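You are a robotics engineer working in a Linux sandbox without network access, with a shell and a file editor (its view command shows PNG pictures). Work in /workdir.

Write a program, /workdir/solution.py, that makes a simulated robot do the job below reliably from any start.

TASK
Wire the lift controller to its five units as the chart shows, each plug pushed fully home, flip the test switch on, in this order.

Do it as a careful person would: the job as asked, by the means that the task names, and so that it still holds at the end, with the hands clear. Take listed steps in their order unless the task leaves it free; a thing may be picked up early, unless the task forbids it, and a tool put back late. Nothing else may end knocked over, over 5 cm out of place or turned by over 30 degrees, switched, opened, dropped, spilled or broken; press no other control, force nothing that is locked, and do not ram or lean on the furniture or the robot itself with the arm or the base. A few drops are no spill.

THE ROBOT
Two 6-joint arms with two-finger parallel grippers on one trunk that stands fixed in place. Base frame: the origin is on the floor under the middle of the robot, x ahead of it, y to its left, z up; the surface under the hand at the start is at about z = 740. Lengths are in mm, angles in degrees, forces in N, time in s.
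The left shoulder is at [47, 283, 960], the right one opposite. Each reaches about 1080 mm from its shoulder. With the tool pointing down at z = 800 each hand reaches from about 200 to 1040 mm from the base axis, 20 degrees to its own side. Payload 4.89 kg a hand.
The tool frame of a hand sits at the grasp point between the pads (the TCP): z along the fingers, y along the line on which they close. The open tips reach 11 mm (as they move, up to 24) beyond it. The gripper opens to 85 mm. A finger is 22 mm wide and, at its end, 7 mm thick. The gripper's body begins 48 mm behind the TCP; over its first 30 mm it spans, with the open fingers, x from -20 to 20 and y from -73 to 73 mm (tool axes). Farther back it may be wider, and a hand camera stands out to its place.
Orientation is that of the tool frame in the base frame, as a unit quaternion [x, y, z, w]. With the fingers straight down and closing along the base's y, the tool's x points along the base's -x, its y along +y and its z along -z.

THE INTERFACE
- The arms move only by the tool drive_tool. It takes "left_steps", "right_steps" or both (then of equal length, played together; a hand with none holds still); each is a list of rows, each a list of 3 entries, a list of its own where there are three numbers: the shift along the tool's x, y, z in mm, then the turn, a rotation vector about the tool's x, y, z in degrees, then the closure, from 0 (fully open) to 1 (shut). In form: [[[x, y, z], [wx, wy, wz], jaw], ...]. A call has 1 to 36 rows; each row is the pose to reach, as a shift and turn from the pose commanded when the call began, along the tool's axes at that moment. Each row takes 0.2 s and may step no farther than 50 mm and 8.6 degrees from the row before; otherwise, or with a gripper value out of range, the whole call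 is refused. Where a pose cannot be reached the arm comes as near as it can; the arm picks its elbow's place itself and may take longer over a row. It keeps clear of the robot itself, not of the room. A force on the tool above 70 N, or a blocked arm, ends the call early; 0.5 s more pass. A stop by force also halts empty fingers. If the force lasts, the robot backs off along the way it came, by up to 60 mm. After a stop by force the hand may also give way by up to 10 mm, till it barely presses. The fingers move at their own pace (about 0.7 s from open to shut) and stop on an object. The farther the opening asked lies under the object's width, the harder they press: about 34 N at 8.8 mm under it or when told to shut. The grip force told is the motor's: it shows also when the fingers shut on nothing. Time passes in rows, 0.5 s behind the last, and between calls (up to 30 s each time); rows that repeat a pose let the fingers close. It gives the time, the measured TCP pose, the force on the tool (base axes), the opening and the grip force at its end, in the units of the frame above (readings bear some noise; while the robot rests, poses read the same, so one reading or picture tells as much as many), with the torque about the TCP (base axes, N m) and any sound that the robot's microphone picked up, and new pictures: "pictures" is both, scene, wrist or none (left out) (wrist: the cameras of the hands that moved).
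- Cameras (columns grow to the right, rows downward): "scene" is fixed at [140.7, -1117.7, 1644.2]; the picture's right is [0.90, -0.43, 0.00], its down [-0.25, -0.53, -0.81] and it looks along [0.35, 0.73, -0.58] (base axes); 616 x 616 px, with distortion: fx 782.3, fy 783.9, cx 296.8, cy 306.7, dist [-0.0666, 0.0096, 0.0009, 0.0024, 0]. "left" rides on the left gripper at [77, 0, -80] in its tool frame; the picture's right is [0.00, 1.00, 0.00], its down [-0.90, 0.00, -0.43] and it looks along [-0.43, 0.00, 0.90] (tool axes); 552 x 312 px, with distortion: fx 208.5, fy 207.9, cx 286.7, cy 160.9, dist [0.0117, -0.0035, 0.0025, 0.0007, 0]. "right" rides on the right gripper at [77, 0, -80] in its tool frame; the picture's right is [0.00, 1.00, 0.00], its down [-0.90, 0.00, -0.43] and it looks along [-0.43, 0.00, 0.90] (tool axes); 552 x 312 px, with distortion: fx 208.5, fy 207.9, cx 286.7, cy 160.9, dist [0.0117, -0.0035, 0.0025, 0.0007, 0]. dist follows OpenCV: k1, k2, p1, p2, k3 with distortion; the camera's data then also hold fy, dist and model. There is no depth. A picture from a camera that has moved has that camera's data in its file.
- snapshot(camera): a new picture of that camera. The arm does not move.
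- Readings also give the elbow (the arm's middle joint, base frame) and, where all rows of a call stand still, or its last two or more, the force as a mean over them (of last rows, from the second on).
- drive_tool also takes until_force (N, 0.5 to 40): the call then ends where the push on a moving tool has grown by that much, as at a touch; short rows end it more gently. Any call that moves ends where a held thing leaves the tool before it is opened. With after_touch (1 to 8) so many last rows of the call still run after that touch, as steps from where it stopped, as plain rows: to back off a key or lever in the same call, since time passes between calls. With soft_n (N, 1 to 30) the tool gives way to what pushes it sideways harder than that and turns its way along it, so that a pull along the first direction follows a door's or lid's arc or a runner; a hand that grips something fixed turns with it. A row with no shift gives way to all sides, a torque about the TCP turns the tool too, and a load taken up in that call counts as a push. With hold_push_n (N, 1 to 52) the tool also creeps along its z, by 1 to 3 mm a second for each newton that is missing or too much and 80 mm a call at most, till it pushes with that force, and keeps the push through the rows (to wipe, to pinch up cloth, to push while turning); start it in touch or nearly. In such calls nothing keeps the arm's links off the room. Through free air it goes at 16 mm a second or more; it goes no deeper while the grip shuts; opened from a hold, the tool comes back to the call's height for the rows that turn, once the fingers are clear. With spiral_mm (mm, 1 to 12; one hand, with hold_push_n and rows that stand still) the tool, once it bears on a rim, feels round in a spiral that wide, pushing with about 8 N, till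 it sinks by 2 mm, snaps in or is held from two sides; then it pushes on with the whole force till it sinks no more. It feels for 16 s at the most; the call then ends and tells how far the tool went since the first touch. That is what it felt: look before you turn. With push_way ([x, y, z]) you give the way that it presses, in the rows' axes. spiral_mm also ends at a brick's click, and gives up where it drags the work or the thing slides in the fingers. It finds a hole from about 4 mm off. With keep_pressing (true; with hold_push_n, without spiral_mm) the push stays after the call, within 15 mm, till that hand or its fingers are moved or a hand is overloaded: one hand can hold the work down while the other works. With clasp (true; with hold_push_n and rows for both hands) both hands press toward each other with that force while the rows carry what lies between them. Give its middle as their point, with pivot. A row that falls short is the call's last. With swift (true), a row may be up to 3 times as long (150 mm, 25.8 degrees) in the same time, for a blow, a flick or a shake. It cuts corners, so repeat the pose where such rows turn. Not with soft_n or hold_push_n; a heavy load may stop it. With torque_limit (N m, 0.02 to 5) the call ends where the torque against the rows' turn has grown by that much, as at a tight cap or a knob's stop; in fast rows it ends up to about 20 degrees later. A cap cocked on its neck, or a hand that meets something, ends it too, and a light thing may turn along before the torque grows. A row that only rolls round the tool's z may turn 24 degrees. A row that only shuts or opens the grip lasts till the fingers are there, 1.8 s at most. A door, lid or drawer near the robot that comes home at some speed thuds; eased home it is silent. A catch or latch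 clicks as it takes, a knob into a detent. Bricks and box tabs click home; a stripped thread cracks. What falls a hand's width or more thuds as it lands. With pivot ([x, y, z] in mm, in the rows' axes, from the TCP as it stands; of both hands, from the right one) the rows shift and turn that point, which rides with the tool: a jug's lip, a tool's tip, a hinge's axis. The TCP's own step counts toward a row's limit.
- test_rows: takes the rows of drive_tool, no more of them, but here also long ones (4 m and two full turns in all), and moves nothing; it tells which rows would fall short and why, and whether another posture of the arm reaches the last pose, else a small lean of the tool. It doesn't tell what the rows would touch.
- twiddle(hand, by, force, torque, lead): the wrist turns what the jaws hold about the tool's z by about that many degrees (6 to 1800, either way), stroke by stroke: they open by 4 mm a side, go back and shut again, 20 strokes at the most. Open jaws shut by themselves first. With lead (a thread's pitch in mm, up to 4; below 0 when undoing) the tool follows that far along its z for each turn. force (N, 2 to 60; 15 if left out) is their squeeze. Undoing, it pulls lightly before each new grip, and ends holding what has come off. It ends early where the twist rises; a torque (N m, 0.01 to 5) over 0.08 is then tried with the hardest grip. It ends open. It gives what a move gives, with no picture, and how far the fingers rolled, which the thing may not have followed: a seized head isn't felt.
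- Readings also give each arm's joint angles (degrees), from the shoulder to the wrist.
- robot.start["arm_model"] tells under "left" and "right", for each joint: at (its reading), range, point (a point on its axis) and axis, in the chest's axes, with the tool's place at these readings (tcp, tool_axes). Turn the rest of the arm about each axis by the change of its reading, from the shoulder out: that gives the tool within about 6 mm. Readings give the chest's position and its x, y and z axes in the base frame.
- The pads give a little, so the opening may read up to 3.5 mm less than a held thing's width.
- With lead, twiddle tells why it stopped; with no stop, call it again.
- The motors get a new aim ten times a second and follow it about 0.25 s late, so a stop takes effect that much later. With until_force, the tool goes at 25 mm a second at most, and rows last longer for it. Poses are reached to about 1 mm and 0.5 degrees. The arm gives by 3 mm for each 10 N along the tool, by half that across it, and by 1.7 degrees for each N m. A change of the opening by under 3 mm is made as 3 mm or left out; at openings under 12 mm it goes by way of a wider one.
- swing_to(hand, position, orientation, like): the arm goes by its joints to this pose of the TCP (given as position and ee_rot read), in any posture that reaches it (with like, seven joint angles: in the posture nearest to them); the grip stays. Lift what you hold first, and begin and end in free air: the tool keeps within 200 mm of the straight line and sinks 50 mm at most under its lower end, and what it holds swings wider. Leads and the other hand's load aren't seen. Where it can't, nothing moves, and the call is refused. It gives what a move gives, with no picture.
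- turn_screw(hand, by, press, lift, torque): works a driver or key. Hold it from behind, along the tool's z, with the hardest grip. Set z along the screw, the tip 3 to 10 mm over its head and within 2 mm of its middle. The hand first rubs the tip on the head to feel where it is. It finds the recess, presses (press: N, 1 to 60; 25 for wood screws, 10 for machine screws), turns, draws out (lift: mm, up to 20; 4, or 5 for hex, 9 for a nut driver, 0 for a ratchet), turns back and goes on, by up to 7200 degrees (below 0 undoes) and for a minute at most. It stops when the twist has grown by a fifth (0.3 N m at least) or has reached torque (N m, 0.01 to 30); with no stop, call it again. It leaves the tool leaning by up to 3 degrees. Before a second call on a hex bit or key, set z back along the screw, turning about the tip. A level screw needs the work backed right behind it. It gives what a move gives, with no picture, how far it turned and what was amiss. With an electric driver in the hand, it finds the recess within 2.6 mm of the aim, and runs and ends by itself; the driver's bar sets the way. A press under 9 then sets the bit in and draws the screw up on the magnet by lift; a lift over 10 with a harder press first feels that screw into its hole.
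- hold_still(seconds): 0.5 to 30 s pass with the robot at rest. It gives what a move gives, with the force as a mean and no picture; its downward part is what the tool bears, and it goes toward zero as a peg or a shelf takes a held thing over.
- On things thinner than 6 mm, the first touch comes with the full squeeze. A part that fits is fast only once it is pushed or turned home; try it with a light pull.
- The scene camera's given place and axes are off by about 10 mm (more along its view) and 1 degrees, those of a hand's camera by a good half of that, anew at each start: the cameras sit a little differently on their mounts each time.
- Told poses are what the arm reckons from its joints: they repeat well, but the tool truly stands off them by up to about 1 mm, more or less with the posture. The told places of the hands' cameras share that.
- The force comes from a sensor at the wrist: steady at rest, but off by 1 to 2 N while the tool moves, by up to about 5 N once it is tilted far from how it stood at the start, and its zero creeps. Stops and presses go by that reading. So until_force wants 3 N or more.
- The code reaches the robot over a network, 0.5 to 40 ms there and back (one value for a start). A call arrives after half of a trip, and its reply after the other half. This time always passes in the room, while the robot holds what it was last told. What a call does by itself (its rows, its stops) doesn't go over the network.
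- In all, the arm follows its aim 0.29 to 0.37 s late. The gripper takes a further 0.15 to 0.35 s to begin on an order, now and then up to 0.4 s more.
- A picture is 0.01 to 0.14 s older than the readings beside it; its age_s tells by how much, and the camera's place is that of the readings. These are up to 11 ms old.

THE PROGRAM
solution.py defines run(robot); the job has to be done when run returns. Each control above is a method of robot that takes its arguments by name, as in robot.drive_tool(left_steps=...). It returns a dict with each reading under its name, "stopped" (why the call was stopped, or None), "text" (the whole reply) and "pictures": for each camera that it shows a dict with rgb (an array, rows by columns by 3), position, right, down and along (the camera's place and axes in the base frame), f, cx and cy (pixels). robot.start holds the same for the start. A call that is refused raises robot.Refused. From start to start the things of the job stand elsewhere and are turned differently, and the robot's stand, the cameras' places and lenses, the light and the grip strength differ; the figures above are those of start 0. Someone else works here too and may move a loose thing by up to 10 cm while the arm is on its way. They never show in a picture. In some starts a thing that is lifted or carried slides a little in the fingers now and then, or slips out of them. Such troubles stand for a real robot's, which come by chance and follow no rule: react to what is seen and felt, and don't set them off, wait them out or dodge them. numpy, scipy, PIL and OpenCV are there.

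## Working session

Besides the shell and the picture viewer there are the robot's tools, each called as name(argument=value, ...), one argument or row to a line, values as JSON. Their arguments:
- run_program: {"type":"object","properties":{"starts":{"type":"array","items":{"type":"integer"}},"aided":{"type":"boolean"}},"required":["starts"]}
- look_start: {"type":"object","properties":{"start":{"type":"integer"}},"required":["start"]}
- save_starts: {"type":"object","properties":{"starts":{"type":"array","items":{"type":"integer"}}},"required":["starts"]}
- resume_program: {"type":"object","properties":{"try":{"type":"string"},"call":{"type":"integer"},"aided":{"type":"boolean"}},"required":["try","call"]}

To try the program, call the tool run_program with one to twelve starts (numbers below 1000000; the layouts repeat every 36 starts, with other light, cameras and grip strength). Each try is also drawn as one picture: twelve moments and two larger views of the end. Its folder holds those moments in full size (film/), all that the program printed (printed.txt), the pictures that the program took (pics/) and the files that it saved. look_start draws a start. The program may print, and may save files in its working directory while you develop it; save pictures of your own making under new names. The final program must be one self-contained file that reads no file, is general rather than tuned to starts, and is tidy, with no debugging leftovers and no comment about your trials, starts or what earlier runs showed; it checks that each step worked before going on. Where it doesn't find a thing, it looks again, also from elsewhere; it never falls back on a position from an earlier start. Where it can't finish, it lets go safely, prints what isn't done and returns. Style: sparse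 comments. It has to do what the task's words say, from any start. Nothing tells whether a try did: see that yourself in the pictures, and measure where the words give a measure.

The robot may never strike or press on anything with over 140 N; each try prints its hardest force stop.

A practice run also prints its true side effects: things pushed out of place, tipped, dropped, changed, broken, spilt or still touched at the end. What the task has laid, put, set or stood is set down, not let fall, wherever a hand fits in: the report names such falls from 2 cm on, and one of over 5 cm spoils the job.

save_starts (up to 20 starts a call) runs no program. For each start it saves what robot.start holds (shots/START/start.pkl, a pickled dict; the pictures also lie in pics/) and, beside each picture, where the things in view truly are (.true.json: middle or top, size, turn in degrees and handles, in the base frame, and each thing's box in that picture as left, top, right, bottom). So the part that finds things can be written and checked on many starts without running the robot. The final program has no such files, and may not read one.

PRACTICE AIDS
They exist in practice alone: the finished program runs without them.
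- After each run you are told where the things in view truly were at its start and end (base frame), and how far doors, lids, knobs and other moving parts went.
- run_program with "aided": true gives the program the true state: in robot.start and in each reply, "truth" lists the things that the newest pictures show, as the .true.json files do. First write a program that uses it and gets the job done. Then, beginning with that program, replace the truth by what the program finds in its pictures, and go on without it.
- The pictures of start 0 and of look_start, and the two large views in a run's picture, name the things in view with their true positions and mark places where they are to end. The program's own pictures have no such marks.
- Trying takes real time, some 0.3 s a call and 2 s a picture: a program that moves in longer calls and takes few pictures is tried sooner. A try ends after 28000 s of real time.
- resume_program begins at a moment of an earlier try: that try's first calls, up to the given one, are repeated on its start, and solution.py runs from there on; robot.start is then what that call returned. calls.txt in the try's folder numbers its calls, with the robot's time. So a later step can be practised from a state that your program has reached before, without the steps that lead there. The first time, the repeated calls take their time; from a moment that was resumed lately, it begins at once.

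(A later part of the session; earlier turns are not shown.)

```bash
cd /workdir && cat src/50_rig.py src/60_plan.py
```

```text
# ---------------------------------------------------------------- arms

FULL_GAP = 85.2
FINGERS_DOWN = Rotation.from_quat([0, 1, 0, 0])


class Pose:
    """A hand's pose. Level, its camera lies behind `yaw`; pitch leans the fingers ahead, roll leans them left."""

    def __init__(self, position, yaw=0.0, pitch=0.0, roll=0.0):
        self.position = np.array(position, float)
        self.yaw, self.pitch, self.roll = float(yaw), float(pitch), float(roll)
        self.axes = (Rotation.from_euler("ZXY", [yaw, roll, -pitch], degrees=True) * FINGERS_DOWN).as_matrix()

    @classmethod
    def placing(cls, local, point, yaw, pitch=0.0, roll=0.0):
        """The pose that puts a point of the tool frame on a point in space."""
        pose = cls(np.zeros(3), yaw, pitch, roll)
        pose.position = np.asarray(point, float) - pose.axes @ local
        return pose

    def angles(self):
        return np.array([self.yaw, self.pitch, self.roll])

    def shifted(self, by):
        return Pose(self.position + by, *self.angles())

    def toward(self, other, share):
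        return Pose(self.position + share * (other.position - self.position),
                    *(self.angles() + share * (other.angles() - self.angles())))

    def world(self, local):
        return self.position + np.asarray(local) @ self.axes.T

    def local(self, point):
        return (np.asarray(point) - self.position) @ self.axes


def steps_through(poses, stride=48.0, turn=7.5):
    """Evenly spaced poses from the first (left out) through the others."""
    out = []
    for a, b in zip(poses, poses[1:]):
        count = max(np.linalg.norm(b.position - a.position) / stride, np.linalg.norm(b.angles() - a.angles()) / turn)
        count = max(int(np.ceil(count)), 1)
        out += [a.toward(b, k / count) for k in range(1, count + 1)]
    return out


class Reach:
    """Inverse kinematics from the robot's own arm model, to tell which poses an arm can take."""

    def __init__(self, start, side):
        model = start["arm_model"][side]
        used = [k for k, axis in enumerate(model["axis"]) if np.linalg.norm(axis) > 0.5]
        chest = np.array(start["chest axes"], float)
        self.joint_axes = np.array([unit(np.array(model["axis"][k], float)) for k in used]) @ chest
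        self.joint_points = np.array(model["point"], float)[used] @ chest + start["chest position"]
        self.limits = np.array(model["range"], float)[used] - np.array(model["at"], float)[used, None]
        self.tcp = np.array(start[side + "_position"], float)
        self.tool = Rotation.from_quat(start[side + "_ee_rot"]).as_matrix()
        self.yaw = bearing(-self.tool[:, 0])

    def forward(self, joints):
        turn, shift, axes, points = np.eye(3), np.zeros(3), [], []
        for axis, point, angle in zip(self.joint_axes, self.joint_points, joints):
            axes.append(turn @ axis)
            points.append(turn @ point + shift)
            step = cv2.Rodrigues(axis * angle)[0]
            turn, shift = turn @ step, shift + turn @ (point - step @ point)
        return turn @ self.tcp + shift, turn @ self.tool, np.array(axes), np.array(points)

    def margin(self, pose):
        """Degrees to the nearest joint limit at a pose; below 0 out of reach."""
        joints = np.zeros(len(self.joint_axes))
        joints[-1] = np.radians(pose.yaw - self.yaw) * self.joint_axes[-1, 2]
        for _ in range(25):
            tcp, tool, axes, points = self.forward(joints)
            miss = np.concatenate([(pose.position - tcp) / 400, cv2.Rodrigues(pose.axes @ tool.T)[0].ravel()])
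            if np.abs(miss).max() < 1e-3:
                joints = np.degrees(joints)
                return float(min((joints - self.limits[:, 0]).min(), (self.limits[:, 1] - joints).min()))
            slope = np.hstack([np.cross(axes, tcp - points) / 400, axes]).T
            step = np.linalg.solve(slope.T @ slope + 1e-3 * np.eye(len(joints)), slope.T @ miss)
            joints += step / max(1.0, np.abs(step).max() / 0.4)
        return -1.0


class Rig:
    """Both arms: moves to poses in the base frame, readings and pictures."""

    def __init__(self, robot):
        self.robot = robot
        self.reading = robot.start
        self.reach = {s: Reach(robot.start, s) for s in SIDES}
        self.mounts = {s: np.zeros(6) for s in SIDES}
        self.asked_gap = {s: float(robot.start[s + "_finger_gap"]) for s in SIDES}
        self.sounds = []

    def pose(self, side):
        turn = Rotation.from_quat(self.reading[side + "_ee_rot"]) * FINGERS_DOWN.inv()
        yaw, roll, pitch = turn.as_euler("ZXY", degrees=True)
        joints = self.reading[side + "_joint angles"]
        wound = (joints[-1] - joints[0]) * np.sign(self.reach[side].joint_axes[-1, 2])
        return Pose(self.reading[side + "_position"], wound + wrap(yaw - wound), -pitch, roll)

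    def gap(self, side):
        return float(self.reading[side + "_finger_gap"])

    def force(self, side):
        return np.array(self.reading[side + "_wrist_force"], float)

    def view(self, side):
        return View(side, self.robot.snapshot(camera=side)["pictures"][side], self.mounts[side])

    def drive(self, rows, **options):
        """One call; rows are (shift, turn) for each hand. True unless it was stopped."""
        steps = {s + "_steps": [[[float(v) for v in shift], [float(v) for v in turn],
                                 float(np.clip(1 - self.asked_gap[s] / FULL_GAP, 0, 1))] for shift, turn in r]
                 for s, r in rows.items()}
        self.reading = self.robot.drive_tool(**steps, **options)
        self.sounds += [line for line in self.reading["text"].splitlines() if line.startswith("heard")]
        return not self.reading["stopped"]

    def heard(self, sound):
        return any(sound in line for line in self.sounds)

    def move(self, paths, stride=48.0, settle=0, **options):
        """Take each hand through its list of poses. True unless the move was stopped."""
        plans = {s: steps_through([self.pose(s)] + list(p), stride) for s, p in paths.items()}
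        total = max(len(p) for p in plans.values()) + settle
        plans = {s: p + p[-1:] * (total - len(p)) for s, p in plans.items()}
        done = 0
        while done < total:
            rows, count = {}, min(36, total - done)
            for side, plan in plans.items():
                here = self.pose(side)
                rows[side] = [(here.local(p.position), Rotation.from_matrix(here.axes.T @ p.axes).as_rotvec(degrees=True))
                              for p in plan[done:done + count]]
                turns = np.array([np.zeros(3)] + [turn for _, turn in rows[side]])
                jumps = np.nonzero(np.linalg.norm(np.diff(turns, axis=0), axis=1)[1:] > 8.5)[0]
                count = min(count, jumps[0] + 1) if len(jumps) else count
            if not self.drive({s: r[:count] for s, r in rows.items()}, **options):
                return False
            done += count
        return True

    def nudge(self, side, shift, rows=1, hold=0, **options):
        """Shift a hand from its commanded pose, which under load is not the measured one."""
        local = np.asarray(shift, float) @ self.pose(side).axes
        return self.drive({side: [(local * min(k, rows) / rows, np.zeros(3)) for k in range(1, rows + hold + 1)]},
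                          **options)

    def grip(self, side, gap):
        self.asked_gap[side] = gap
        self.nudge(side, np.zeros(3))
        if gap == 0 and self.reading[side + "_grasp_force"] < 15:
            self.nudge(side, np.zeros(3), hold=2)
        return self.gap(side)


# ---------------------------------------------------------------- planning grasps and moves

FINGER_TIP = 24.0
CORD_LENGTH = 540.0
FIRM_BITE = 2.6
WORK_GAP = 28.0


def hand_outline(gap):
    """Points on the skin of a hand, in its tool frame; the first twelve ring its fingertips."""
    half = gap / 2
    sections = np.array([(-200, 45, 45), (-98, 38, 42), (-80, 20, 66 + gap / 12), (-70, 20, 66 + gap / 12),
                         (-22, 20, half + 31), (-15, 11, half + 14), (FINGER_TIP - 6, 11, half + 13),
                         (FINGER_TIP, 11, half + 7)])
    ring = np.array([(x, y) for x in (-1, 1) for y in (-1, -0.5, 0, 0.5, 1)] + [(0, -1), (0, 1)])
    levels = [FINGER_TIP, FINGER_TIP - 6, 0, -15, -22, -32, -42, -52, -62, -70, -80, -98, -125, -160, -200]
    points = [(*(ring * [np.interp(z, sections[:, 0], sections[:, k]) for k in (1, 2)]).T, np.full(len(ring), z))
              for z in levels]
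    housings = [(x, y, z) for x in (-55, 65, 100) for y in (-21, 21) for z in (-80, -120)]
    return np.vstack([np.array(p).T for p in points] + [housings])


def on_table(point, yaw, pitch, roll, gap, spare=0.3):
    """The pose with the fingers round a point and their tips just off the table."""
    pose = Pose(point, yaw, pitch, roll)
    sink = pose.world(hand_outline(gap)[:12])[:, 2].min() - TABLE_Z - spare
    return pose.shifted(pose.axes[:, 2] * sink / -pose.axes[2, 2])


def beyond(value, low, high):
    return np.maximum(np.maximum(low - value, value - high), 0)


class Socket:
    def __init__(self, name, colour, point):
        self.name, self.colour, self.point = name, colour, point
        self.filled = False
        self.failures = 0


class Hold:
    """Where a plug sits in a hand: its middle in the tool frame, and the hand's pitch that levels it."""

    def __init__(self, middle, pitch):
        self.middle, self.pitch = np.array([middle[0], 0.0, middle[2]]), float(pitch)
        self.axis = np.array([-np.cos(np.radians(pitch)), 0.0, np.sin(np.radians(pitch))])

    def pose(self, middle, yaw):
        return Pose.placing(self.middle, middle, yaw, self.pitch)

    def bite(self):
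        """How far the fingertips reach past the plug's axis."""
        return FINGER_TIP - self.middle[2]


class Grasp:
    """A way to take a plug or a cord; `firm` if it is good enough to plug in with."""

    def __init__(self, side, pose, gap, cost, firm=False, goal=None):
        self.side, self.pose, self.gap, self.cost, self.firm, self.goal = side, pose, gap, cost, firm, goal


class Planner:
    """Chooses grasps, places and routes that keep clear of the units and of the seated plugs."""

    def __init__(self, rig, station, sockets):
        self.rig, self.station, self.panel, self.sockets = rig, station, station.panel, sockets
        self.chance = np.random.default_rng(0)
        self.home_costs = {}

    def seated_boxes(self):
        return [(self.panel.along(s.point) - 9, self.panel.along(s.point) + 9, TAIL - COLLAR - 8, 0,
                 s.point[2] + PLUG_RADIUS) for s in self.sockets if s.filled]

    def clearance(self, pose, outline):
        return float(self.station.clearance(pose.world(outline), self.seated_boxes()).min())

    def yaw(self, axis):
        return self.panel.yaw + wrap(bearing(axis) - self.panel.yaw)

    def arm_cost(self, side, poses):
        """Infinite out of reach; else it grows as the hand crosses to the other side."""
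        if min(self.rig.reach[side].margin(p.shifted(lift * UP)) for p in poses for lift in (0, 60)) < 6:
            return np.inf
        return float(np.mean([p.position[1] for p in poses])) * (-1 if side == "left" else 1) / 600

    def home_cost(self, side, socket, pitch):
        """Infinite if an arm cannot push a plug home at that pitch, with room for the plug to slide in the fingers."""
        key = (side, socket.name, pitch)
        if key not in self.home_costs:
            pose = Pose.placing([0, 0, FINGER_TIP - 6], socket.point - (COLLAR - 3) * self.panel.way, self.panel.yaw, pitch)
            room = self.station.clearance(pose.world(hand_outline(WORK_GAP))).min()
            self.home_costs[key] = self.arm_cost(side, [pose]) if room > 2.5 else np.inf
        return self.home_costs[key]

    def anchor(self, colour):
        """The socket that holds one end of a lead, if any does."""
        return next((s.point for s in self.sockets if s.colour == colour and s.filled), None)

    def clutter(self, layout, plug, others):
        """How much of a plug's barrel other leads cover, and what lies where the fingertips would land."""
        across = np.cross(UP, plug.axis)
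        sight = max(layout.sights, key=lambda s: unit(s.view.position - plug.middle)[2])
        foreign = np.max([s for c, s in sight.shares.items() if c != plug.colour], axis=0)
        top = grid(plug.middle + PLUG_RADIUS * UP, plug.axis, across, np.arange(-13, 11, 2), (-2, 2))
        covered = (sight.view.sample(top, foreign) > 0.3).mean()
        landing = grid(plug.middle, plug.axis, across, np.arange(-14, 11, 4), (-21, -17, -13, 13, 17, 21))
        cords = (layout.room(plug.colour, landing) < 2.0).mean()
        bodies = [o.at(np.arange(-BARREL, TIP, 4)) for o in others if np.linalg.norm(o.middle - plug.middle) > 8]
        gaps = [np.linalg.norm((b[:, None, None] - landing)[..., :2], axis=-1).min() for b in bodies]
        return covered, cords, min(gaps, default=99.0) - PLUG_RADIUS

    def plug_grasp(self, layout, plug, socket, others, sides=SIDES):
        """The best way to take a lying plug, or None."""
        covered, cords, plug_room = self.clutter(layout, plug, others)
        dbg("  clutter", plug.colour, plug.middle, covered, cords, plug_room)  # DEV
        if covered > 0.1 or plug_room < -2:
            return None
        base = 2.5 * min(cords, 0.3) + (0.6 if plug_room < 3 else 0)
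        yaw, options = self.yaw(plug.axis), []
        for pitch, roll, gap in itertools.product((3, 8, 13, 18), (0, 5, -5, 9, -9, 13, -13, 18, -18), (WORK_GAP, 22)):
            pose = on_table(plug.at(-1.0), yaw, pitch, roll, gap)
            bite = FINGER_TIP - pose.local(plug.at(-1.0))[2]
            cost = base + (7 - bite) / 7 + 0.15 * (gap < WORK_GAP) * (1 if cords == 0 and plug_room > 3 else -1)
            if bite > 0.7:
                options.append((cost, pose, gap, bite))
        best = None
        for cost, pose, gap, bite in sorted(options, key=lambda o: o[0]):
            if best and best.cost < cost - 0.5:
                break
            room = self.clearance(pose, hand_outline(gap))
            for side in sides if room > 2 else ():
                home = self.home_cost(side, socket, pose.pitch) if bite > FIRM_BITE else np.inf
                total = cost + max(7 - room, 0) / 12 + min(home / 2, 1.5)
                if best is None or total - 0.5 < best.cost:
                    total += self.arm_cost(side, [pose]) / 2
                    if total < (best.cost if best else np.inf):
                        best = Grasp(side, pose, gap, total, np.isfinite(home))
        return best

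    def spot_cost(self, layout, colour, middles, axes):
        """How bad places are for a plug to be picked up from."""
        depth, along = self.panel.depth(middles), self.panel.along(middles) - self.station.middle
        cost = beyond(depth, -245, -115) / 20 + beyond(along, -400, 380) / 40
        cost += beyond(axes @ self.panel.way, -0.4, 1) * 2
        body = middles[:, None] + np.array([-25, -8, 8, 25])[:, None] * axes[:, None]
        cost += np.clip(28 - layout.room(colour, body), 0, None).max(1) / 9
        cost += 1 - layout.value(layout.bare | layout.masks[colour], body).mean(1)
        anchor = self.anchor(colour)
        if anchor is not None:
            cost += beyond(np.linalg.norm(middles - anchor, axis=1), 0, CORD_LENGTH - 70) / 15
        return cost + self.doubt(colour) * self.chance.random(len(cost))

    def doubt(self, colour):
        """Failures make the choices vary, so that a bad one is not repeated."""
        return min(0.3 * sum(s.failures for s in self.sockets if s.colour == colour), 2.0)

    def clear_spot(self, layout, colour, side, hold, near, far):
        """The hand's pose for laying a held plug down, with its lead stretched out from `far`."""
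        spots = grid(self.panel.at(0, self.panel.along(near), LYING_Z + 0.5), self.panel.way, self.panel.left,
                     np.arange(-230, -95, 10), np.arange(-300, 301, 10)).reshape(-1, 3)
        axes = np.sign((spots - far) @ self.panel.left)[:, None] * self.panel.left * 0.966 + 0.259 * self.panel.way
        cost = self.spot_cost(layout, colour, spots, axes) + np.linalg.norm(spots - near, axis=1) / 200
        cost += beyond(np.linalg.norm(spots - far, axis=1), 380, 600) / 100 + np.abs(spots[:, 1]) / 1000
        poses = [hold.pose(spots[k], self.yaw(axes[k])) for k in np.argsort(cost)[:80]]
        return next((p for p in poses if np.isfinite(self.arm_cost(side, [p]))), poses[0])

    def cord_grasps(self, layout, colour, path, plugs):
        """Places along a cord where the fingers can close on it alone: (index, pose, cost)."""
        outline, anchor = hand_outline(20), self.anchor(colour)
        for k in range(4, len(path) - 3, 2):
            point, tangent = path[k] * [1, 1, 0] + (TABLE_Z + CORD_RADIUS) * UP, unit(path[k - 3] - path[k + 3])
            patch = grid(point, tangent, np.cross(UP, tangent), (-11, 0, 11), (-14, -7, 0, 7, 14))
            room = layout.room(colour, patch).min()
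            if (room < 3 or layout.value(layout.shares[colour], path[k - 2:k + 3]).min() < 0.25
                    or any(np.linalg.norm(p.at(np.array([-15.0, 20.0])) - point, axis=1).min() < 28 for p in plugs)
                    or anchor is not None and np.linalg.norm(point - anchor) < 150):
                continue
            yaw = self.yaw(tangent if tangent @ self.panel.way > -0.2 else -tangent)
            for roll in (0, 7, -7):
                pose = on_table(point, yaw, 0, roll, 20, spare=0.0)
                if self.clearance(pose, outline) > 3:
                    yield k, pose, abs(roll) / 12 + max(10 - room, 0) / 10 + k / 30
                    break

    def tow(self, layout, colour, path, plugs, sides=SIDES):
        """A pull on the cord that brings the plug at the start of `path` out into the open, or None."""
        shifts = np.array([r * heading(a) for r in (50, 80, 120, 160, 210) for a in range(0, 360, 15)])
        anchor, options = self.anchor(colour), []
        for k, pose, base in self.cord_grasps(layout, colour, path, plugs):
            goals, length = path[k] + shifts, 5.0 * k
            pull = goals - path[0]
            span = np.linalg.norm(pull, axis=1)
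            axes = -pull / np.maximum(span, 1)[:, None]
            tails = goals + axes * length
            cost = base + self.spot_cost(layout, colour, tails - TAIL * axes, axes) + beyond(span - length, 40, 999) / 5
            cost += np.linalg.norm(shifts, axis=1) / 200 + beyond(self.panel.depth(goals), -270, -95) / 5
            cost += beyond(self.panel.along(goals) - self.station.middle, -470, 450) / 10
            rest = np.linalg.norm(goals - (path[-1] if anchor is None else anchor), axis=1) - (CORD_LENGTH - length)
            cost += np.maximum(rest, 0) / 100 if anchor is None else np.maximum(rest + 30, 0) / 5
            best = int(np.argmin(cost))
            turn = np.clip(wrap(bearing(axes[best]) - bearing(path[0] - path[k])), -70, 70)
            goal = on_table(goals[best], self.panel.yaw + np.clip(pose.yaw + turn - self.panel.yaw, -130, 130), 0, 0, 20, 1.5)
            options.append((cost[best], pose, goal))
        for cost, pose, goal in sorted(options, key=lambda o: o[0]):
            side = min(sides, key=lambda s: self.arm_cost(s, [pose, goal]))
            if np.isfinite(self.arm_cost(side, [pose, goal])) and self.clearance(goal, hand_outline(20)) > 3:
                return Grasp(side, pose, 20, cost, goal=goal)
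        return None

    def route(self, start, goal, gap, floor):
        """Poses that lead up, across and down: no lower than `floor`, and as low as the units allow."""
        outline = hand_outline(gap)
        for height in np.arange(floor, TABLE_Z + 320, 15):
            ends = [p.shifted(max(height - p.position[2], 0) * UP) for p in (start, goal)]
            if all(self.clearance(p, outline) > 10 for p in ends[:1] + steps_through(ends, 20, 10)):
                break
        return [p for p, q in zip(ends, (start, goal)) if p.position[2] > q.position[2] + 1] + [goal]
```

```bash
cd /workdir && cat src/00_head.py src/10_view.py src/40_leads.py src/45_knob.py
```

```text
"""Wire the lift controller to its five units as the chart shows, then turn the test switch on."""
import itertools

import cv2
import numpy as np
from scipy import ndimage
from scipy.optimize import least_squares, linear_sum_assignment
from scipy.sparse import coo_matrix
from scipy.sparse.csgraph import dijkstra
from scipy.spatial.transform import Rotation

SIDES = ("left", "right")
UP = np.array([0.0, 0.0, 1.0])
TABLE_Z = 740.0
SOCKET_Z = TABLE_Z + 45.0


class Failed(Exception):
    """The job cannot be taken further."""


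def heading(yaw):
    return np.array([np.cos(np.radians(yaw)), np.sin(np.radians(yaw)), 0.0])


def bearing(v):
    return float(np.degrees(np.arctan2(v[1], v[0])))


def wrap(angle):
    return (angle + 180.0) % 360.0 - 180.0


def unit(v):
    return v / max(np.linalg.norm(v), 1e-9)


def peaks(score, floor, size):
    """Rows and columns of the local maxima above a floor, best first."""
    top = (score >= cv2.dilate(score, np.ones((size, size), np.uint8))) & (score > floor)
    cells = np.argwhere(top)
    kept = []
    for cell in cells[np.argsort(-score[top])][:400]:
        if not kept or np.abs(np.array(kept) - cell).max(1).min() > size // 2:
            kept.append(cell)
    return kept


# ---------------------------------------------------------------- pictures

class View:
    """One picture of a hand camera, with the camera's pose corrected for its mount."""

    def __init__(self, side, picture, mount=None):
        self.side = side
        self.rgb = np.asarray(picture["rgb"])[:, :, :3].astype(np.float32)
        self.told_position = np.array(picture["position"], float)
        self.told_axes = np.array([picture[k] for k in ("right", "down", "along")], float).T
        self.focal = np.array([picture["f"], picture.get("fy", picture["f"])], float)
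        self.centre = np.array([picture["cx"], picture["cy"]], float)
        self.dist = np.array(picture.get("dist", np.zeros(5)), float)
        self.set_mount(np.zeros(6) if mount is None else mount)

    def set_mount(self, mount):
        self.position = self.told_position + self.told_axes @ mount[:3]
        self.axes = self.told_axes @ Rotation.from_rotvec(mount[3:], degrees=True).as_matrix()

    def project(self, points):
        q = (np.asarray(points, float) - self.position) @ self.axes
        depth = np.maximum(q[..., 2], 1e-3)
        x, y = np.clip(q[..., 0] / depth, -2, 2), np.clip(q[..., 1] / depth, -2, 2)
        k1, k2, p1, p2, k3 = self.dist
        r2 = x * x + y * y
        radial = np.clip(1 + r2 * (k1 + r2 * (k2 + r2 * k3)), 0.8, 1.2)
        u = x * radial + 2 * p1 * x * y + p2 * (r2 + 2 * x * x)
        v = y * radial + p1 * (r2 + 2 * y * y) + 2 * p2 * x * y
        pixels = np.stack([u, v], -1) * self.focal + self.centre
        return np.where(q[..., 2:] > 5, pixels, -1000.0)

    def rays(self, pixels):
        pixels = np.asarray(pixels, float)
        matrix = np.array([[self.focal[0], 0, self.centre[0]], [0, self.focal[1], self.centre[1]], [0, 0, 1]])
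        flat = cv2.undistortPoints(pixels.reshape(-1, 1, 2), matrix, self.dist).reshape(pixels.shape)
        return np.concatenate([flat, np.ones(flat.shape[:-1] + (1,))], -1) @ self.axes.T

    def on_plane(self, pixels, point, normal=UP):
        rays = self.rays(pixels)
        reach = (np.asarray(point, float) - self.position) @ normal / (rays @ normal)
        return self.position + rays * reach[..., None]

    def sample(self, points, image=None):
        """The picture (or an image of its size) at a 2-D array of points in space; 0 outside."""
        pixels = self.project(points).astype(np.float32)
        return cv2.remap(self.rgb if image is None else image, pixels, None, cv2.INTER_LINEAR)


def grid(origin, down, across, rows, cols):
    """Points of a plane: origin + rows * down + cols * across."""
    return (np.asarray(origin, float) + np.asarray(rows, float)[:, None, None] * down
            + np.asarray(cols, float)[None, :, None] * across)


# ---------------------------------------------------------------- plugs and cords

# A plug along its axis, from the middle of its coloured barrel toward the pin.
PLUG_RADIUS = 7.5
CORD_RADIUS = 2.4
TAIL, BARREL, COLLAR, TIP = -20.5, 10.7, 21.7, 31.7
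PIN = TIP - COLLAR
LYING_Z = TABLE_Z + PLUG_RADIUS


class Plug:
    def __init__(self, colour, middle, axis, score=1.0):
        self.colour, self.score = colour, score
        self.middle, self.axis = np.array(middle, float), unit(np.array(axis, float))

    def at(self, along):
        return self.middle + np.multiply.outer(along, self.axis)


def draw_plug(view, middle, axis, corner, size):
    """How much of each pixel of a window the coloured part of a plug covers."""
    fine = 4
    side = unit(np.cross(UP, axis))
    turns = np.linspace(0, 2 * np.pi, 24, endpoint=False)[:, None]
    circle = np.cos(turns) * side + np.sin(turns) * np.cross(axis, side)
    parts = [(TAIL - 12, CORD_RADIUS, TAIL, CORD_RADIUS, 1), (TAIL, 2.9, -BARREL, 4.6, 1),
             (-BARREL, PLUG_RADIUS, BARREL, PLUG_RADIUS, 1)]
    ahead = (view.position - middle) @ axis
    if ahead > BARREL:
        parts.append((BARREL, PLUG_RADIUS - 0.3, COLLAR, PLUG_RADIUS - 0.3, 0))
    rims = np.array([[middle + s * axis + r * circle for s, r in (p[:2], p[2:4])] for p in parts])
    pixels = ((view.project(rims) - corner + 0.5) * fine - 0.5) * 16
    canvas = np.zeros((size[1] * fine, size[0] * fine), np.uint8)
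    for part, outline in zip(parts, pixels):
        hull = cv2.convexHull(np.round(outline.reshape(-1, 2)).astype(np.int32))
        cv2.fillConvexPoly(canvas, hull, 255 * part[4], cv2.LINE_8, 4)
    return cv2.GaussianBlur(cv2.resize(canvas, tuple(size), interpolation=cv2.INTER_AREA) / 255.0, (0, 0), 0.7)


def fit_plug(sights, colour, pose_of, spread, starts=None):
    """Fit pose_of(x) -> (middle, axis) to pictures; x is 0 give or take `spread`. Gives x and the overlap."""
    spread = np.array(spread, float)
    middle, axis = pose_of(0 * spread)
    windows = []
    for sight in sights:
        view = sight.view
        pad = 21 * view.focal[0] / np.linalg.norm(middle - view.position)
        ends = view.project([middle + TAIL * axis, middle + COLLAR * axis])
        low = np.maximum(np.floor(ends.min(0) - pad), 0).astype(int)
        high = np.minimum(np.ceil(ends.max(0) + pad), view.rgb.shape[1::-1]).astype(int)
        if (high - low).min() < 8:
            continue
        window = np.s_[low[1]:high[1], low[0]:high[0]]
        foreign = np.max([s[window] for c, s in sight.shares.items() if c != colour], axis=0)
        weight = (1 - cv2.dilate(foreign, np.ones((3, 3), np.uint8))) * ~sight.hidden[window]
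        windows.append((view, low, high - low, sight.shares[colour][window], weight))
    if not windows:
        return 0 * spread, 0.0

    def near(x):
        masks = []
        for view, low, size, _, weight in windows:
            middle, axis = pose_of(x)
            reach = 12.5 * view.focal[0] / np.linalg.norm(middle - view.position)
            a, b = view.project([middle + (TAIL + 5) * axis, middle + BARREL * axis]) - low
            pixels = np.stack(np.meshgrid(np.arange(size[0]), np.arange(size[1])), -1) - a
            t = np.clip(pixels @ (b - a) / max((b - a) @ (b - a), 1e-6), 0, 1)
            masks.append(weight * (np.linalg.norm(pixels - t[..., None] * (b - a), axis=-1) < reach))
        return masks

    def errors(x, masks, blur):
        out = [x / spread * 0.5]
        for (view, low, size, seen, _), mask in zip(windows, masks):
            miss = (draw_plug(view, *pose_of(x), low, size) - seen) * mask
            out.append((cv2.GaussianBlur(miss, (0, 0), blur) if blur else miss).ravel())
        return np.concatenate(out)

    def overlap(x):
        both = either = 0.0
        for (view, low, size, seen, _), mask in zip(windows, near(x)):
            drawn = draw_plug(view, *pose_of(x), low, size)
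            both += (np.minimum(drawn, seen) * mask).sum()
            either += (np.maximum(drawn, seen) * mask).sum()
        return both / max(either, 20.0)

    x = max(np.array(starts, float), key=overlap) if starts is not None else 0 * spread
    probes = np.diag(np.minimum(spread / 8, 1.0))
    for blur in (2.0, 2.0, 1.0, 1.0, 0, 0, 0):
        masks = near(x)
        slope = np.array([(errors(x + h, masks, blur) - errors(x - h, masks, blur)) / (2 * h.sum()) for h in probes]).T
        x = x - np.clip(np.linalg.lstsq(slope, errors(x, masks, blur), rcond=None)[0], -spread, spread)
    return x, overlap(x)


def barrel_end(view, wood, plug):
    """How far ahead of its expected place a plug's coloured barrel meets the collar; None if that does not show."""
    step = 0.2
    facing = view.position - plug.middle
    facing = unit(facing - plug.axis * (facing @ plug.axis))
    turns = np.radians([-36, -18, 0, 18, 36])[:, None]
    skin = PLUG_RADIUS * (np.cos(turns) * facing + np.sin(turns) * np.cross(plug.axis, facing))
    marks = np.arange(-16, 14, step)
    white = wood * np.exp([NEUTRAL[0], 0, NEUTRAL[1]])
    rgb = view.sample(plug.at(BARREL + marks)[:, None] + skin).mean(1) / white
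    own = np.exp(np.insert(np.array(LEAD_COLOURS[plug.colour]) - NEUTRAL, 1, 0))
    amount = rgb @ unit(own - own.mean())
    share = amount / (rgb.mean(1) + 0.1)
    fall = -ndimage.gaussian_filter1d(amount, 0.6 / step, order=1)
    before, after = (ndimage.uniform_filter1d(share, 25, origin=o) for o in (12, -12))
    fall *= (before > 0.22) & (after < 0.62 * before) & (np.abs(marks + 1) < 12)
    return float(marks[np.argmax(fall)]) if fall.max() > 0 else None


class Sight:
    """A view with its pixels sorted into lead colours, bare table, and hidden."""

    def __init__(self, view, wood, station, seated=()):
        self.view = view
        rgb = cv2.GaussianBlur(view.rgb, (0, 0), 0.55)
        self.hidden = station.hidden(view, seated)
        self.shares = {c: s * ~self.hidden for c, s in lead_shares(rgb, wood).items()}
        tint = chroma(rgb, wood)
        woody = (np.linalg.norm(tint, axis=2) < 0.2) & (rgb[..., 0] > 0.35 * wood[0])
        self.bare = (woody & ~self.hidden).astype(np.float32)
        self.metal = np.clip(1.6 - np.linalg.norm(tint - NEUTRAL, axis=2) / 0.19, 0, 1).astype(np.float32)

    def lying_plugs(self, colour, points):
        """Plugs of a colour on the table, within a grid of points 2 mm apart."""
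        own = self.view.sample(points, self.shares[colour])
        disc = cv2.getStructuringElement(cv2.MORPH_ELLIPSE, (7, 7)).astype(np.float32)
        blobs = peaks(cv2.filter2D(own, -1, disc / disc.sum()), 0.48, 9)[:8]
        if not blobs:
            return []
        foreign = np.max([s for c, s in self.shares.items() if c != colour], axis=0)
        layers = np.dstack([self.shares[colour], foreign, self.metal])
        zones = [[(s, t) for s in along for t in across] for along, across in (
            ((-8, -4, 0, 4, 8), (-5, 0, 5)), ((-14, -18, -23, -28, -33), (0,)), ((17, 20, 25), (-4, 0, 4)),
            ((-20, -25, -30), (-8, 8)), ((-6, 0, 6), (-12, 12)))]
        cuts = np.cumsum([len(z) for z in zones])[:-1]
        spots = np.concatenate(zones).astype(float)
        axes = np.array([heading(a) for a in range(0, 360, 8)])
        shape = spots[None, :, :1] * axes[:, None] + spots[None, :, 1:] * np.cross(UP, axes)[:, None]
        shifts = np.array([(a, b, 0.0) for a in range(-6, 7, 2) for b in range(-6, 7, 2)])
        found = []
        for r, c in blobs:
            seen = self.view.sample((points[r, c] + shifts[:, None, None] + shape).reshape(-1, len(spots), 3), layers)
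            barrel, tail, collar, neck, flank = np.split(seen, cuts, axis=1)
            filled = [np.minimum(z[..., 0] + 0.6 * z[..., 1], 1).mean(1) for z in (barrel, tail)]
            score = (filled[0] + 0.4 * filled[1] + 0.4 * collar[:, :6, 2].mean(1) - 0.8 * collar[..., 0].reshape(-1, 3, 3).max(2).mean(1)
                     - 0.4 * neck[..., 0].mean(1) - 0.4 * flank[..., 0].mean(1))
            k = int(np.argmax(score))
            if score[k] > 0.85 and barrel[k, :, 0].mean() > 0.5:
                found.append(Plug(colour, points[r, c] + shifts[k // len(axes)], axes[k % len(axes)], score[k]))
        return found

    def refine(self, plug, others=()):
        """A lying plug's pose, fitted to this picture and any others."""
        def pose_of(x):
            return plug.middle + [x[0], x[1], 0], heading(bearing(plug.axis) + x[2])
        x, overlap = fit_plug([self, *others], plug.colour, pose_of, (5, 5, 15))
        return Plug(plug.colour, *pose_of(x), score=overlap)


class Layout:
    """The table from above, put together from one or more sights."""
    STEP = 2.0

    def __init__(self, sights, panel, depths, alongs):
        self.sights, self.panel = sights, panel
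        self.depths, self.alongs = np.arange(*depths, self.STEP), np.arange(*alongs, self.STEP)
        self.points = grid(panel.at(0, 0, TABLE_Z + 4), panel.way, panel.left, self.depths, self.alongs)
        self.bare = np.max([s.view.sample(self.points, s.bare) for s in sights], axis=0) > 0.5
        self.table = self.table_top()
        self.shares = {c: np.max([s.view.sample(self.points, s.shares[c]) for s in sights], axis=0) * self.table
                       for c in LEAD_COLOURS}
        self.masks = {c: self.without_specks(s > 0.35) for c, s in self.shares.items()}
        self.distances = {}

    def table_top(self):
        """The outline round the large stretches of wood, and a little more."""
        labels, _ = ndimage.label(cv2.erode(self.bare.astype(np.uint8), np.ones((5, 5), np.uint8)))
        sizes = np.bincount(labels.ravel())
        cells = np.argwhere((labels > 0) & (sizes[labels] > 0.15 * sizes[1:].max(initial=0)))
        mask = np.zeros(labels.shape, np.uint8)
        if len(cells):
            cv2.fillConvexPoly(mask, cv2.convexHull(cells[:, ::-1].astype(np.int32)), 1)
        return cv2.dilate(mask, np.ones((13, 13), np.uint8)) > 0

    @staticmethod
    def without_specks(mask):
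        labels, _ = ndimage.label(mask, np.ones((3, 3)))
        return mask & (np.bincount(labels.ravel())[labels] >= 8)

    def cells(self, points):
        return np.stack([(self.panel.depth(points) - self.depths[0]) / self.STEP,
                         (self.panel.along(points) - self.alongs[0]) / self.STEP])

    def value(self, image, points):
        return ndimage.map_coordinates(image.astype(np.float32, copy=False), self.cells(np.asarray(points)),
                                       order=1, mode="nearest")

    def room(self, colour, points):
        """Distance of points from the leads of other colours."""
        if colour not in self.distances:
            foreign = np.any([m for c, m in self.masks.items() if c != colour], axis=0)
            cells = cv2.distanceTransform((~foreign).astype(np.uint8), cv2.DIST_L2, 5)
            self.distances[colour] = cells.clip(0, 100) * self.STEP
        return self.value(self.distances[colour], points)

    def plugs(self, colour, floor=0.68):
        """The lying plugs of a colour, best first."""
        found = []
        for sight in self.sights:
            for plug in sight.lying_plugs(colour, self.points + (LYING_Z - TABLE_Z - 4) * UP):
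                slant = unit(sight.view.position - plug.middle)[2]
                if self.value(self.table, plug.middle[None])[0] > 0.5:
                    found.append((plug.score + 0.5 * slant, plug, sight))
        kept = []
        for _, plug, sight in sorted(found, key=lambda f: -f[0]):
            if all(np.linalg.norm(plug.middle - k.middle) > 14 for k in kept):
                likeness, plug = plug.score, sight.refine(plug)
                plug.score *= likeness
                if plug.score > floor and all(np.linalg.norm(plug.middle - k.middle) > 12 for k in kept):
                    kept.append(plug)
        return sorted(kept, key=lambda p: -p.score)

    def longest_piece(self, colour):
        """A point on the largest visible piece of a lead."""
        labels, _ = ndimage.label(self.masks[colour], np.ones((3, 3)))
        return self.points[labels == np.argmax(np.bincount(labels.ravel())[1:]) + 1][0]

    def trace(self, colour, start, goal=None):
        """The cord's course from a point on it to `goal`, else to its farthest visible end: points 5 mm apart."""
        own = self.shares[colour] * self.masks[colour]
        near = cv2.dilate(self.masks[colour].astype(np.uint8), np.ones((9, 9), np.uint8)) > 0
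        covered = np.any([m for c, m in self.masks.items() if c != colour], axis=0)
        cost = np.where(covered, 4.0, np.where(self.bare, 25.0, 9.0))
        cost = np.minimum(cost, 1 / np.maximum(cv2.GaussianBlur(own, (0, 0), 0.8), 1e-3))
        usable = near | ~self.bare | covered
        ends = [start] if goal is None else [start, goal]
        ends = [tuple(np.clip(np.round(self.cells(e)).astype(int), 0, np.array(own.shape) - 1)) for e in ends]
        for r, c in ends:
            usable[max(r - 15, 0):r + 16, max(c - 15, 0):c + 16] = True
        usable &= ndimage.distance_transform_edt(~near) < 45
        for end in ends:
            usable[end] = True
        rows, cols = np.nonzero(usable)
        index = np.full((own.shape[0] + 2, own.shape[1] + 2), -1)
        index[rows + 1, cols + 1] = np.arange(len(rows))
        links = []
        for dr, dc in ((0, 1), (1, 0), (1, 1), (1, -1)):
            other = index[rows + 1 + dr, cols + 1 + dc]
            a, b = np.nonzero(other >= 0)[0], other[other >= 0]
            links.append((a, b, np.hypot(dr, dc) * (cost[rows[a], cols[a]] + cost[rows[b], cols[b]]) / 2))
        a, b, weight = (np.concatenate(v) for v in zip(*links))
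        nodes = [index[r + 1, c + 1] for r, c in ends]
        graph = coo_matrix((weight, (a, b)), shape=(len(rows), len(rows))).tocsr()
        far, before = dijkstra(graph, directed=False, indices=nodes[0], return_predecessors=True)
        node = nodes[-1]
        if goal is None or not np.isfinite(far[node]):
            node = int(np.argmax(np.where((own[rows, cols] > 0.5) & (far < 900), far, -1)))
        path = [node]
        while before[path[-1]] >= 0:
            path.append(before[path[-1]])
        path = self.points[rows[path[::-1]], cols[path[::-1]]]
        return evenly(ndimage.gaussian_filter1d(path, 2.0, axis=0, mode="nearest"), 5.0)


def evenly(path, step):
    run = np.concatenate([[0], np.cumsum(np.linalg.norm(np.diff(path, axis=0), axis=1))])
    marks = np.arange(0, run[-1] + 1e-6, step)
    return np.stack([np.interp(marks, run, path[:, k]) for k in range(3)], 1)


def find_pointer(view, wood, panel, near):
    """Pivot and bearing of the test switch, from the white line on its red bar; None if it does not show."""
    step = 0.5
    points = grid(near, panel.way, panel.left, np.arange(-50, 50, step), np.arange(-50, 50, step))
    red = view.sample(points, lead_shares(view.rgb, wood)["red"])
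    ahead, left = np.mgrid[-48:49, -48:49] * step
    best = (0.55, None)
    for angle in range(-180, 180, 3):
        c, s = np.cos(np.radians(angle)), np.sin(np.radians(angle))
        out, off = ahead * c + left * s, np.abs(left * c - ahead * s)
        line = (np.abs(out - 12) < 6.5) & (off < 1.0)
        zones = [(np.abs(out - 12) < 6.5) & (np.abs(off - 3.5) < 0.6), (np.abs(out + 6) < 9) & (off < 3),
                 (np.abs(out - 21.3) < 0.7) & (off < 3)]
        kernel = sum(z / z.sum() for z in zones) / len(zones) - line / line.sum()
        score = cv2.filter2D(red, -1, kernel.astype(np.float32), borderType=cv2.BORDER_CONSTANT)
        cell = np.unravel_index(np.argmax(score), score.shape)
        if score[cell] > best[0]:
            best = (score[cell], (points[cell], float(angle)))
    dbg("pointer", best)  # DEV
    return best[1]
```

```bash
cd /workdir && cat dev.py devhook.py brief.py t13.py t15.py pics.py; ls runs | tail -12
```

```text
import glob, pickle, json, time, numpy as np, cv2
from tools import montage
np.set_printoptions(precision=2,suppress=True,linewidth=170)
def load(g):
    for f in sorted(glob.glob('src/*.py')): exec(compile(open(f).read(),f,'exec'),g)
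def things(r):
    T=r.get('truth',[]); return T['things'] if isinstance(T,dict) else T
BGR={'red':(0,0,255),'blue':(255,0,0),'green':(0,200,0),'orange':(0,140,255),'purple':(200,0,160)}
def true_plugs(r):
    out=[]
    for t in things(r):
        if 'plug' in t['name']:
            c=np.array(t['centre']); col=t['name'].split()[0]; h=None
            for u in things(r):
                if u['name']==col+' lead':
                    C=np.array(u['corners']); e=C[np.argmin(np.linalg.norm(C-c,axis=1))]
                    if 21<np.linalg.norm(e-c)<27: h=(c-e)/np.linalg.norm(c-e)
            out.append((col,c,h,t.get('tilt')))
    return out
def draw_layout(lay,plugs=(),paths=(),z=2):
    im=np.where(lay.bare[...,None],np.array([200,220,230]),np.array([90,90,90])).astype(float)
    for c,s in lay.shares.items(): im=im*(1-s[...,None])+s[...,None]*np.array(BGR[c])
    im=cv2.resize(im.astype(np.uint8),None,fx=z,fy=z,interpolation=cv2.INTER_LINEAR)
    px=lambda p:tuple(((lay.cells(np.array(p))[::-1]+.5)*z).astype(int).tolist())
    for p in paths:
        for q in p[::2]: cv2.circle(im,px(q),1,(0,0,0),-1)
    for p in plugs: cv2.arrowedLine(im,px(p.at(-11)),px(p.at(45)),(0,0,0),1,cv2.LINE_AA,tipLength=.15)
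    return np.ascontiguousarray(im[::-1,::-1])
def records(d):
    out=[]
    with open(d+'/rec.pkl','rb') as f:
        while True:
            try: r=pickle.load(f)
            except EOFError: return out
            if r['kind']=='call':
                for p in (r['reply'].get('pictures') or {}).values(): p['rgb']=cv2.imdecode(p['rgb'],1)
            out.append(r)
def dbg(*a): pass
def keep(*a,**k): pass
def bench(g,R):
    """station, wood, mounts rebuilt from a run's records"""
    s=[r for r in R if r.get('tag')=='setup'][0]
    st=g['Station'].__new__(g['Station']); P=np.array(s['points']); st.panel=g['Panel'](P); st.boxes=s['station']; st.ports=P[::2]; st.middle=float(st.panel.along(P[4]))
    return st,s['wood'],s['mounts']
def snaps(R): return [r for r in R if r['kind']=='call' and r['name']=='snapshot']
import builtins, pickle, time
def dbg(*a):
    with open('log.txt','a') as f: builtins.print(f'[{DEV.n} {DEV.clock:.0f}s]',*[np.round(x,2) if isinstance(x,(np.ndarray,float,np.floating)) else x for x in a],file=f)
def keep(tag,**kw):
    with open('rec.pkl','ab') as f: pickle.dump(dict(kind='note',tag=tag,n=DEV.n,**kw),f)
class DEV:
    n=0; clock=0.0; truth=None
    def __init__(s,robot):
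        s.robot=robot; s.start=robot.start; s.Refused=robot.Refused; s.rec('start',{},robot.start); np.set_printoptions(precision=2,suppress=True,linewidth=200)
    def rec(s,name,kw,r):
        d=dict(r)
        if r.get('pictures'):
            d['pictures']={c:dict(p,rgb=cv2.imencode('.png',np.asarray(p['rgb']))[1]) for c,p in r['pictures'].items()}
            DEV.truth=r.get('truth')
        DEV.clock=r.get('clock',DEV.clock)
        with open('rec.pkl','ab') as f: pickle.dump(dict(kind='call',name=name,n=DEV.n,args=kw,reply=d),f)
        extra=[l[:150] for l in r['text'].split('\n') if not l.startswith(('left_','right_','chest','clock','right joints','left joints','taken'))]
        if extra and not all('changed by as much' in l for l in extra): dbg('   >>',extra)
    def __getattr__(s,name):
        def f(**kw):
            r=getattr(s.robot,name)(**kw)
            if name not in ('snapshot','test_rows'): DEV.n+=1
            s.rec(name,kw,r); return r
        return f
import sys,re,glob
for d in sorted(sum((glob.glob(f'runs/{a}*') for a in sys.argv[1:]),[])):
    print('#####',d); out=''
    for l in open(d+'/log.txt'):
        m=re.match(r'\[(\d+) (\d+)s\] (.*)',l)
        if not m: continue
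        t=m[3].replace('np.float64','').replace('array','')
        if t.startswith('=== doing'): out+=f'\n{m[1]} {m[2]}s '+t[10:]+':'
        elif t.startswith('close-up []'): out+=' NOPLUG'
        elif t.startswith('lowered'):
            q=re.findall(r'-?\d+\.?\d*',t); out+=f' short {q[0]} bite {q[4]} ang {float(q[5]):.0f},{float(q[6]):.0f},{float(q[7]):.0f}'
        elif t.startswith('gripped'): out+=' g'+t.split()[1]+'/'+t.split()[2]
        elif t.startswith('in hand'): out+=' e'+t[8:]
        elif t.startswith('carried False'): out+=' CARRYSTOP'+t[13:]
        elif t.startswith('pushed'): out+=' push'+re.sub(r'\s+',' ',t[t.index('['):t.index(']')+1])
        elif t.startswith('seated?'): out+=' seat '+t.split()[-1]
        elif t.startswith('lay down'): out+=' LAYDOWN'
        elif t.startswith(('tow','  no cord','END','turned','!')): out+=' '+re.sub(r'\s+',' ',t)
        elif '>>' in t:
            for h in re.findall(r"heard: ([^'\"]*)",t): out+=f' <{h}>'
            for h in re.findall(r"stopped[^:]*: ([^'\"]*)",t):
                if 'sank' not in h: out+=f' STOP({h[:36]})'
    print(out, f'({m[2]}s)' if m else '')
from dev import *
import sys
load(globals())
R=records(sys.argv[1]); ims=[]; lab=[]
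setup=[r for r in R if r.get('tag')=='setup'][0]
for i,r in enumerate(R):
    if r.get('tag')=='inspect':
        snap=[q for q in R[:i] if q['kind']=='call' and q['name']=='snapshot'][-1]['reply']
        P=r['pose']; pose=Pose(P['position'],P['yaw'],P['pitch'],P['roll'])
        T=[p for p in true_plugs(snap) if p[0]==r['colour']]
        if not T: continue
        c,h,tilt=min(T,key=lambda p:np.linalg.norm(p[1]-pose.position))[1:]
        pr=Hold(r['prior']['middle'],r['prior']['pitch']); es=Hold(r['hold']['middle'],r['hold']['pitch'])
        f=lambda H:pose.world(H.middle+5.7*H.axis)-c
        el=lambda H:np.degrees(np.arcsin((pose.axes@H.axis)[2]))
        print(r['n'],r['side'],r['colour'],'prior err',f(pr),'%.0f'%el(pr),' est err',f(es),'%.0f'%el(es),' true tilt',tilt, None if h is None else np.degrees(np.arcsin(h[2])).round())
        v=View(r['side'],snap['pictures'][r['side']],setup['mounts'][r['side']])
        u=v.project(pose.world([0,0,20])).astype(int); im=cv2.resize(v.rgb[u[1]-55:u[1]+45,u[0]-40:u[0]+40,::-1].astype(np.uint8),None,fx=3,fy=3,interpolation=cv2.INTER_CUBIC)
        for s in (TAIL,-BARREL,BARREL,COLLAR):
            q=(v.project(pose.world(pr.middle+s*pr.axis)+[0,0,7.5 if s!=TAIL else 3])-u+[40.5,55.5])*3; cv2.drawMarker(im,tuple(q.astype(int).tolist()),(0,255,255),0,7)
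        ims.append(im); lab.append(r['n'])
cv2.imwrite('tmp/a.png',montage(ims[:24],8,1,lab))
from dev import *
import sys
load(globals())
R=records(sys.argv[1]); st,wood,M=bench(globals(),R); E={}
for i,r in enumerate(R):
    if r['kind']=='call' and r['name']=='snapshot' and r['n']>9:
        (s,p),=r['reply']['pictures'].items(); v=View(s,p,M[s])
        for col,c,h,tilt in true_plugs(r['reply']):
            seated=abs(st.panel.depth(c)+16)<2.5 and abs(c[2]-785)<3
            if seated: h=st.panel.way
            if h is None: continue
            d=np.linalg.norm(c-v.position); kind='seat' if seated else 'hand' if d<150 else 'lying'
            u=v.project(c)
            if d>220 or abs(u[0]-280)>(150 if seated else 40): continue
            E.setdefault((kind,col),[]).append(barrel_end(v,wood[s],Plug(col,c-5.7*h,h)))
for k in sorted(E): print(k,' '.join('None' if e is None else '%.1f'%e for e in E[k]))
from dev import *
import sys
R=records(sys.argv[1]); a,b=int(sys.argv[2]),int(sys.argv[3]); ims=[];lab=[]
for r in R:
    if r['kind']=='call' and r['name']=='snapshot' and a<=r['n']<=b:
        for s,p in r['reply']['pictures'].items(): ims.append(np.ascontiguousarray(p['rgb'][::-1,::-1,::-1])); lab.append(f"{r['n']} {s}")
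cols=int(sys.argv[4]) if len(sys.argv)>4 else 3
cv2.imwrite('tmp/a.png',montage(ims,cols,min(1,3/cols),lab)); print(len(ims))
007_start29
007_start31
007_start51
008_start0
009_start2
010_start2
011_start0
011_start11
011_start2
011_start24
011_start31
011_start7
```

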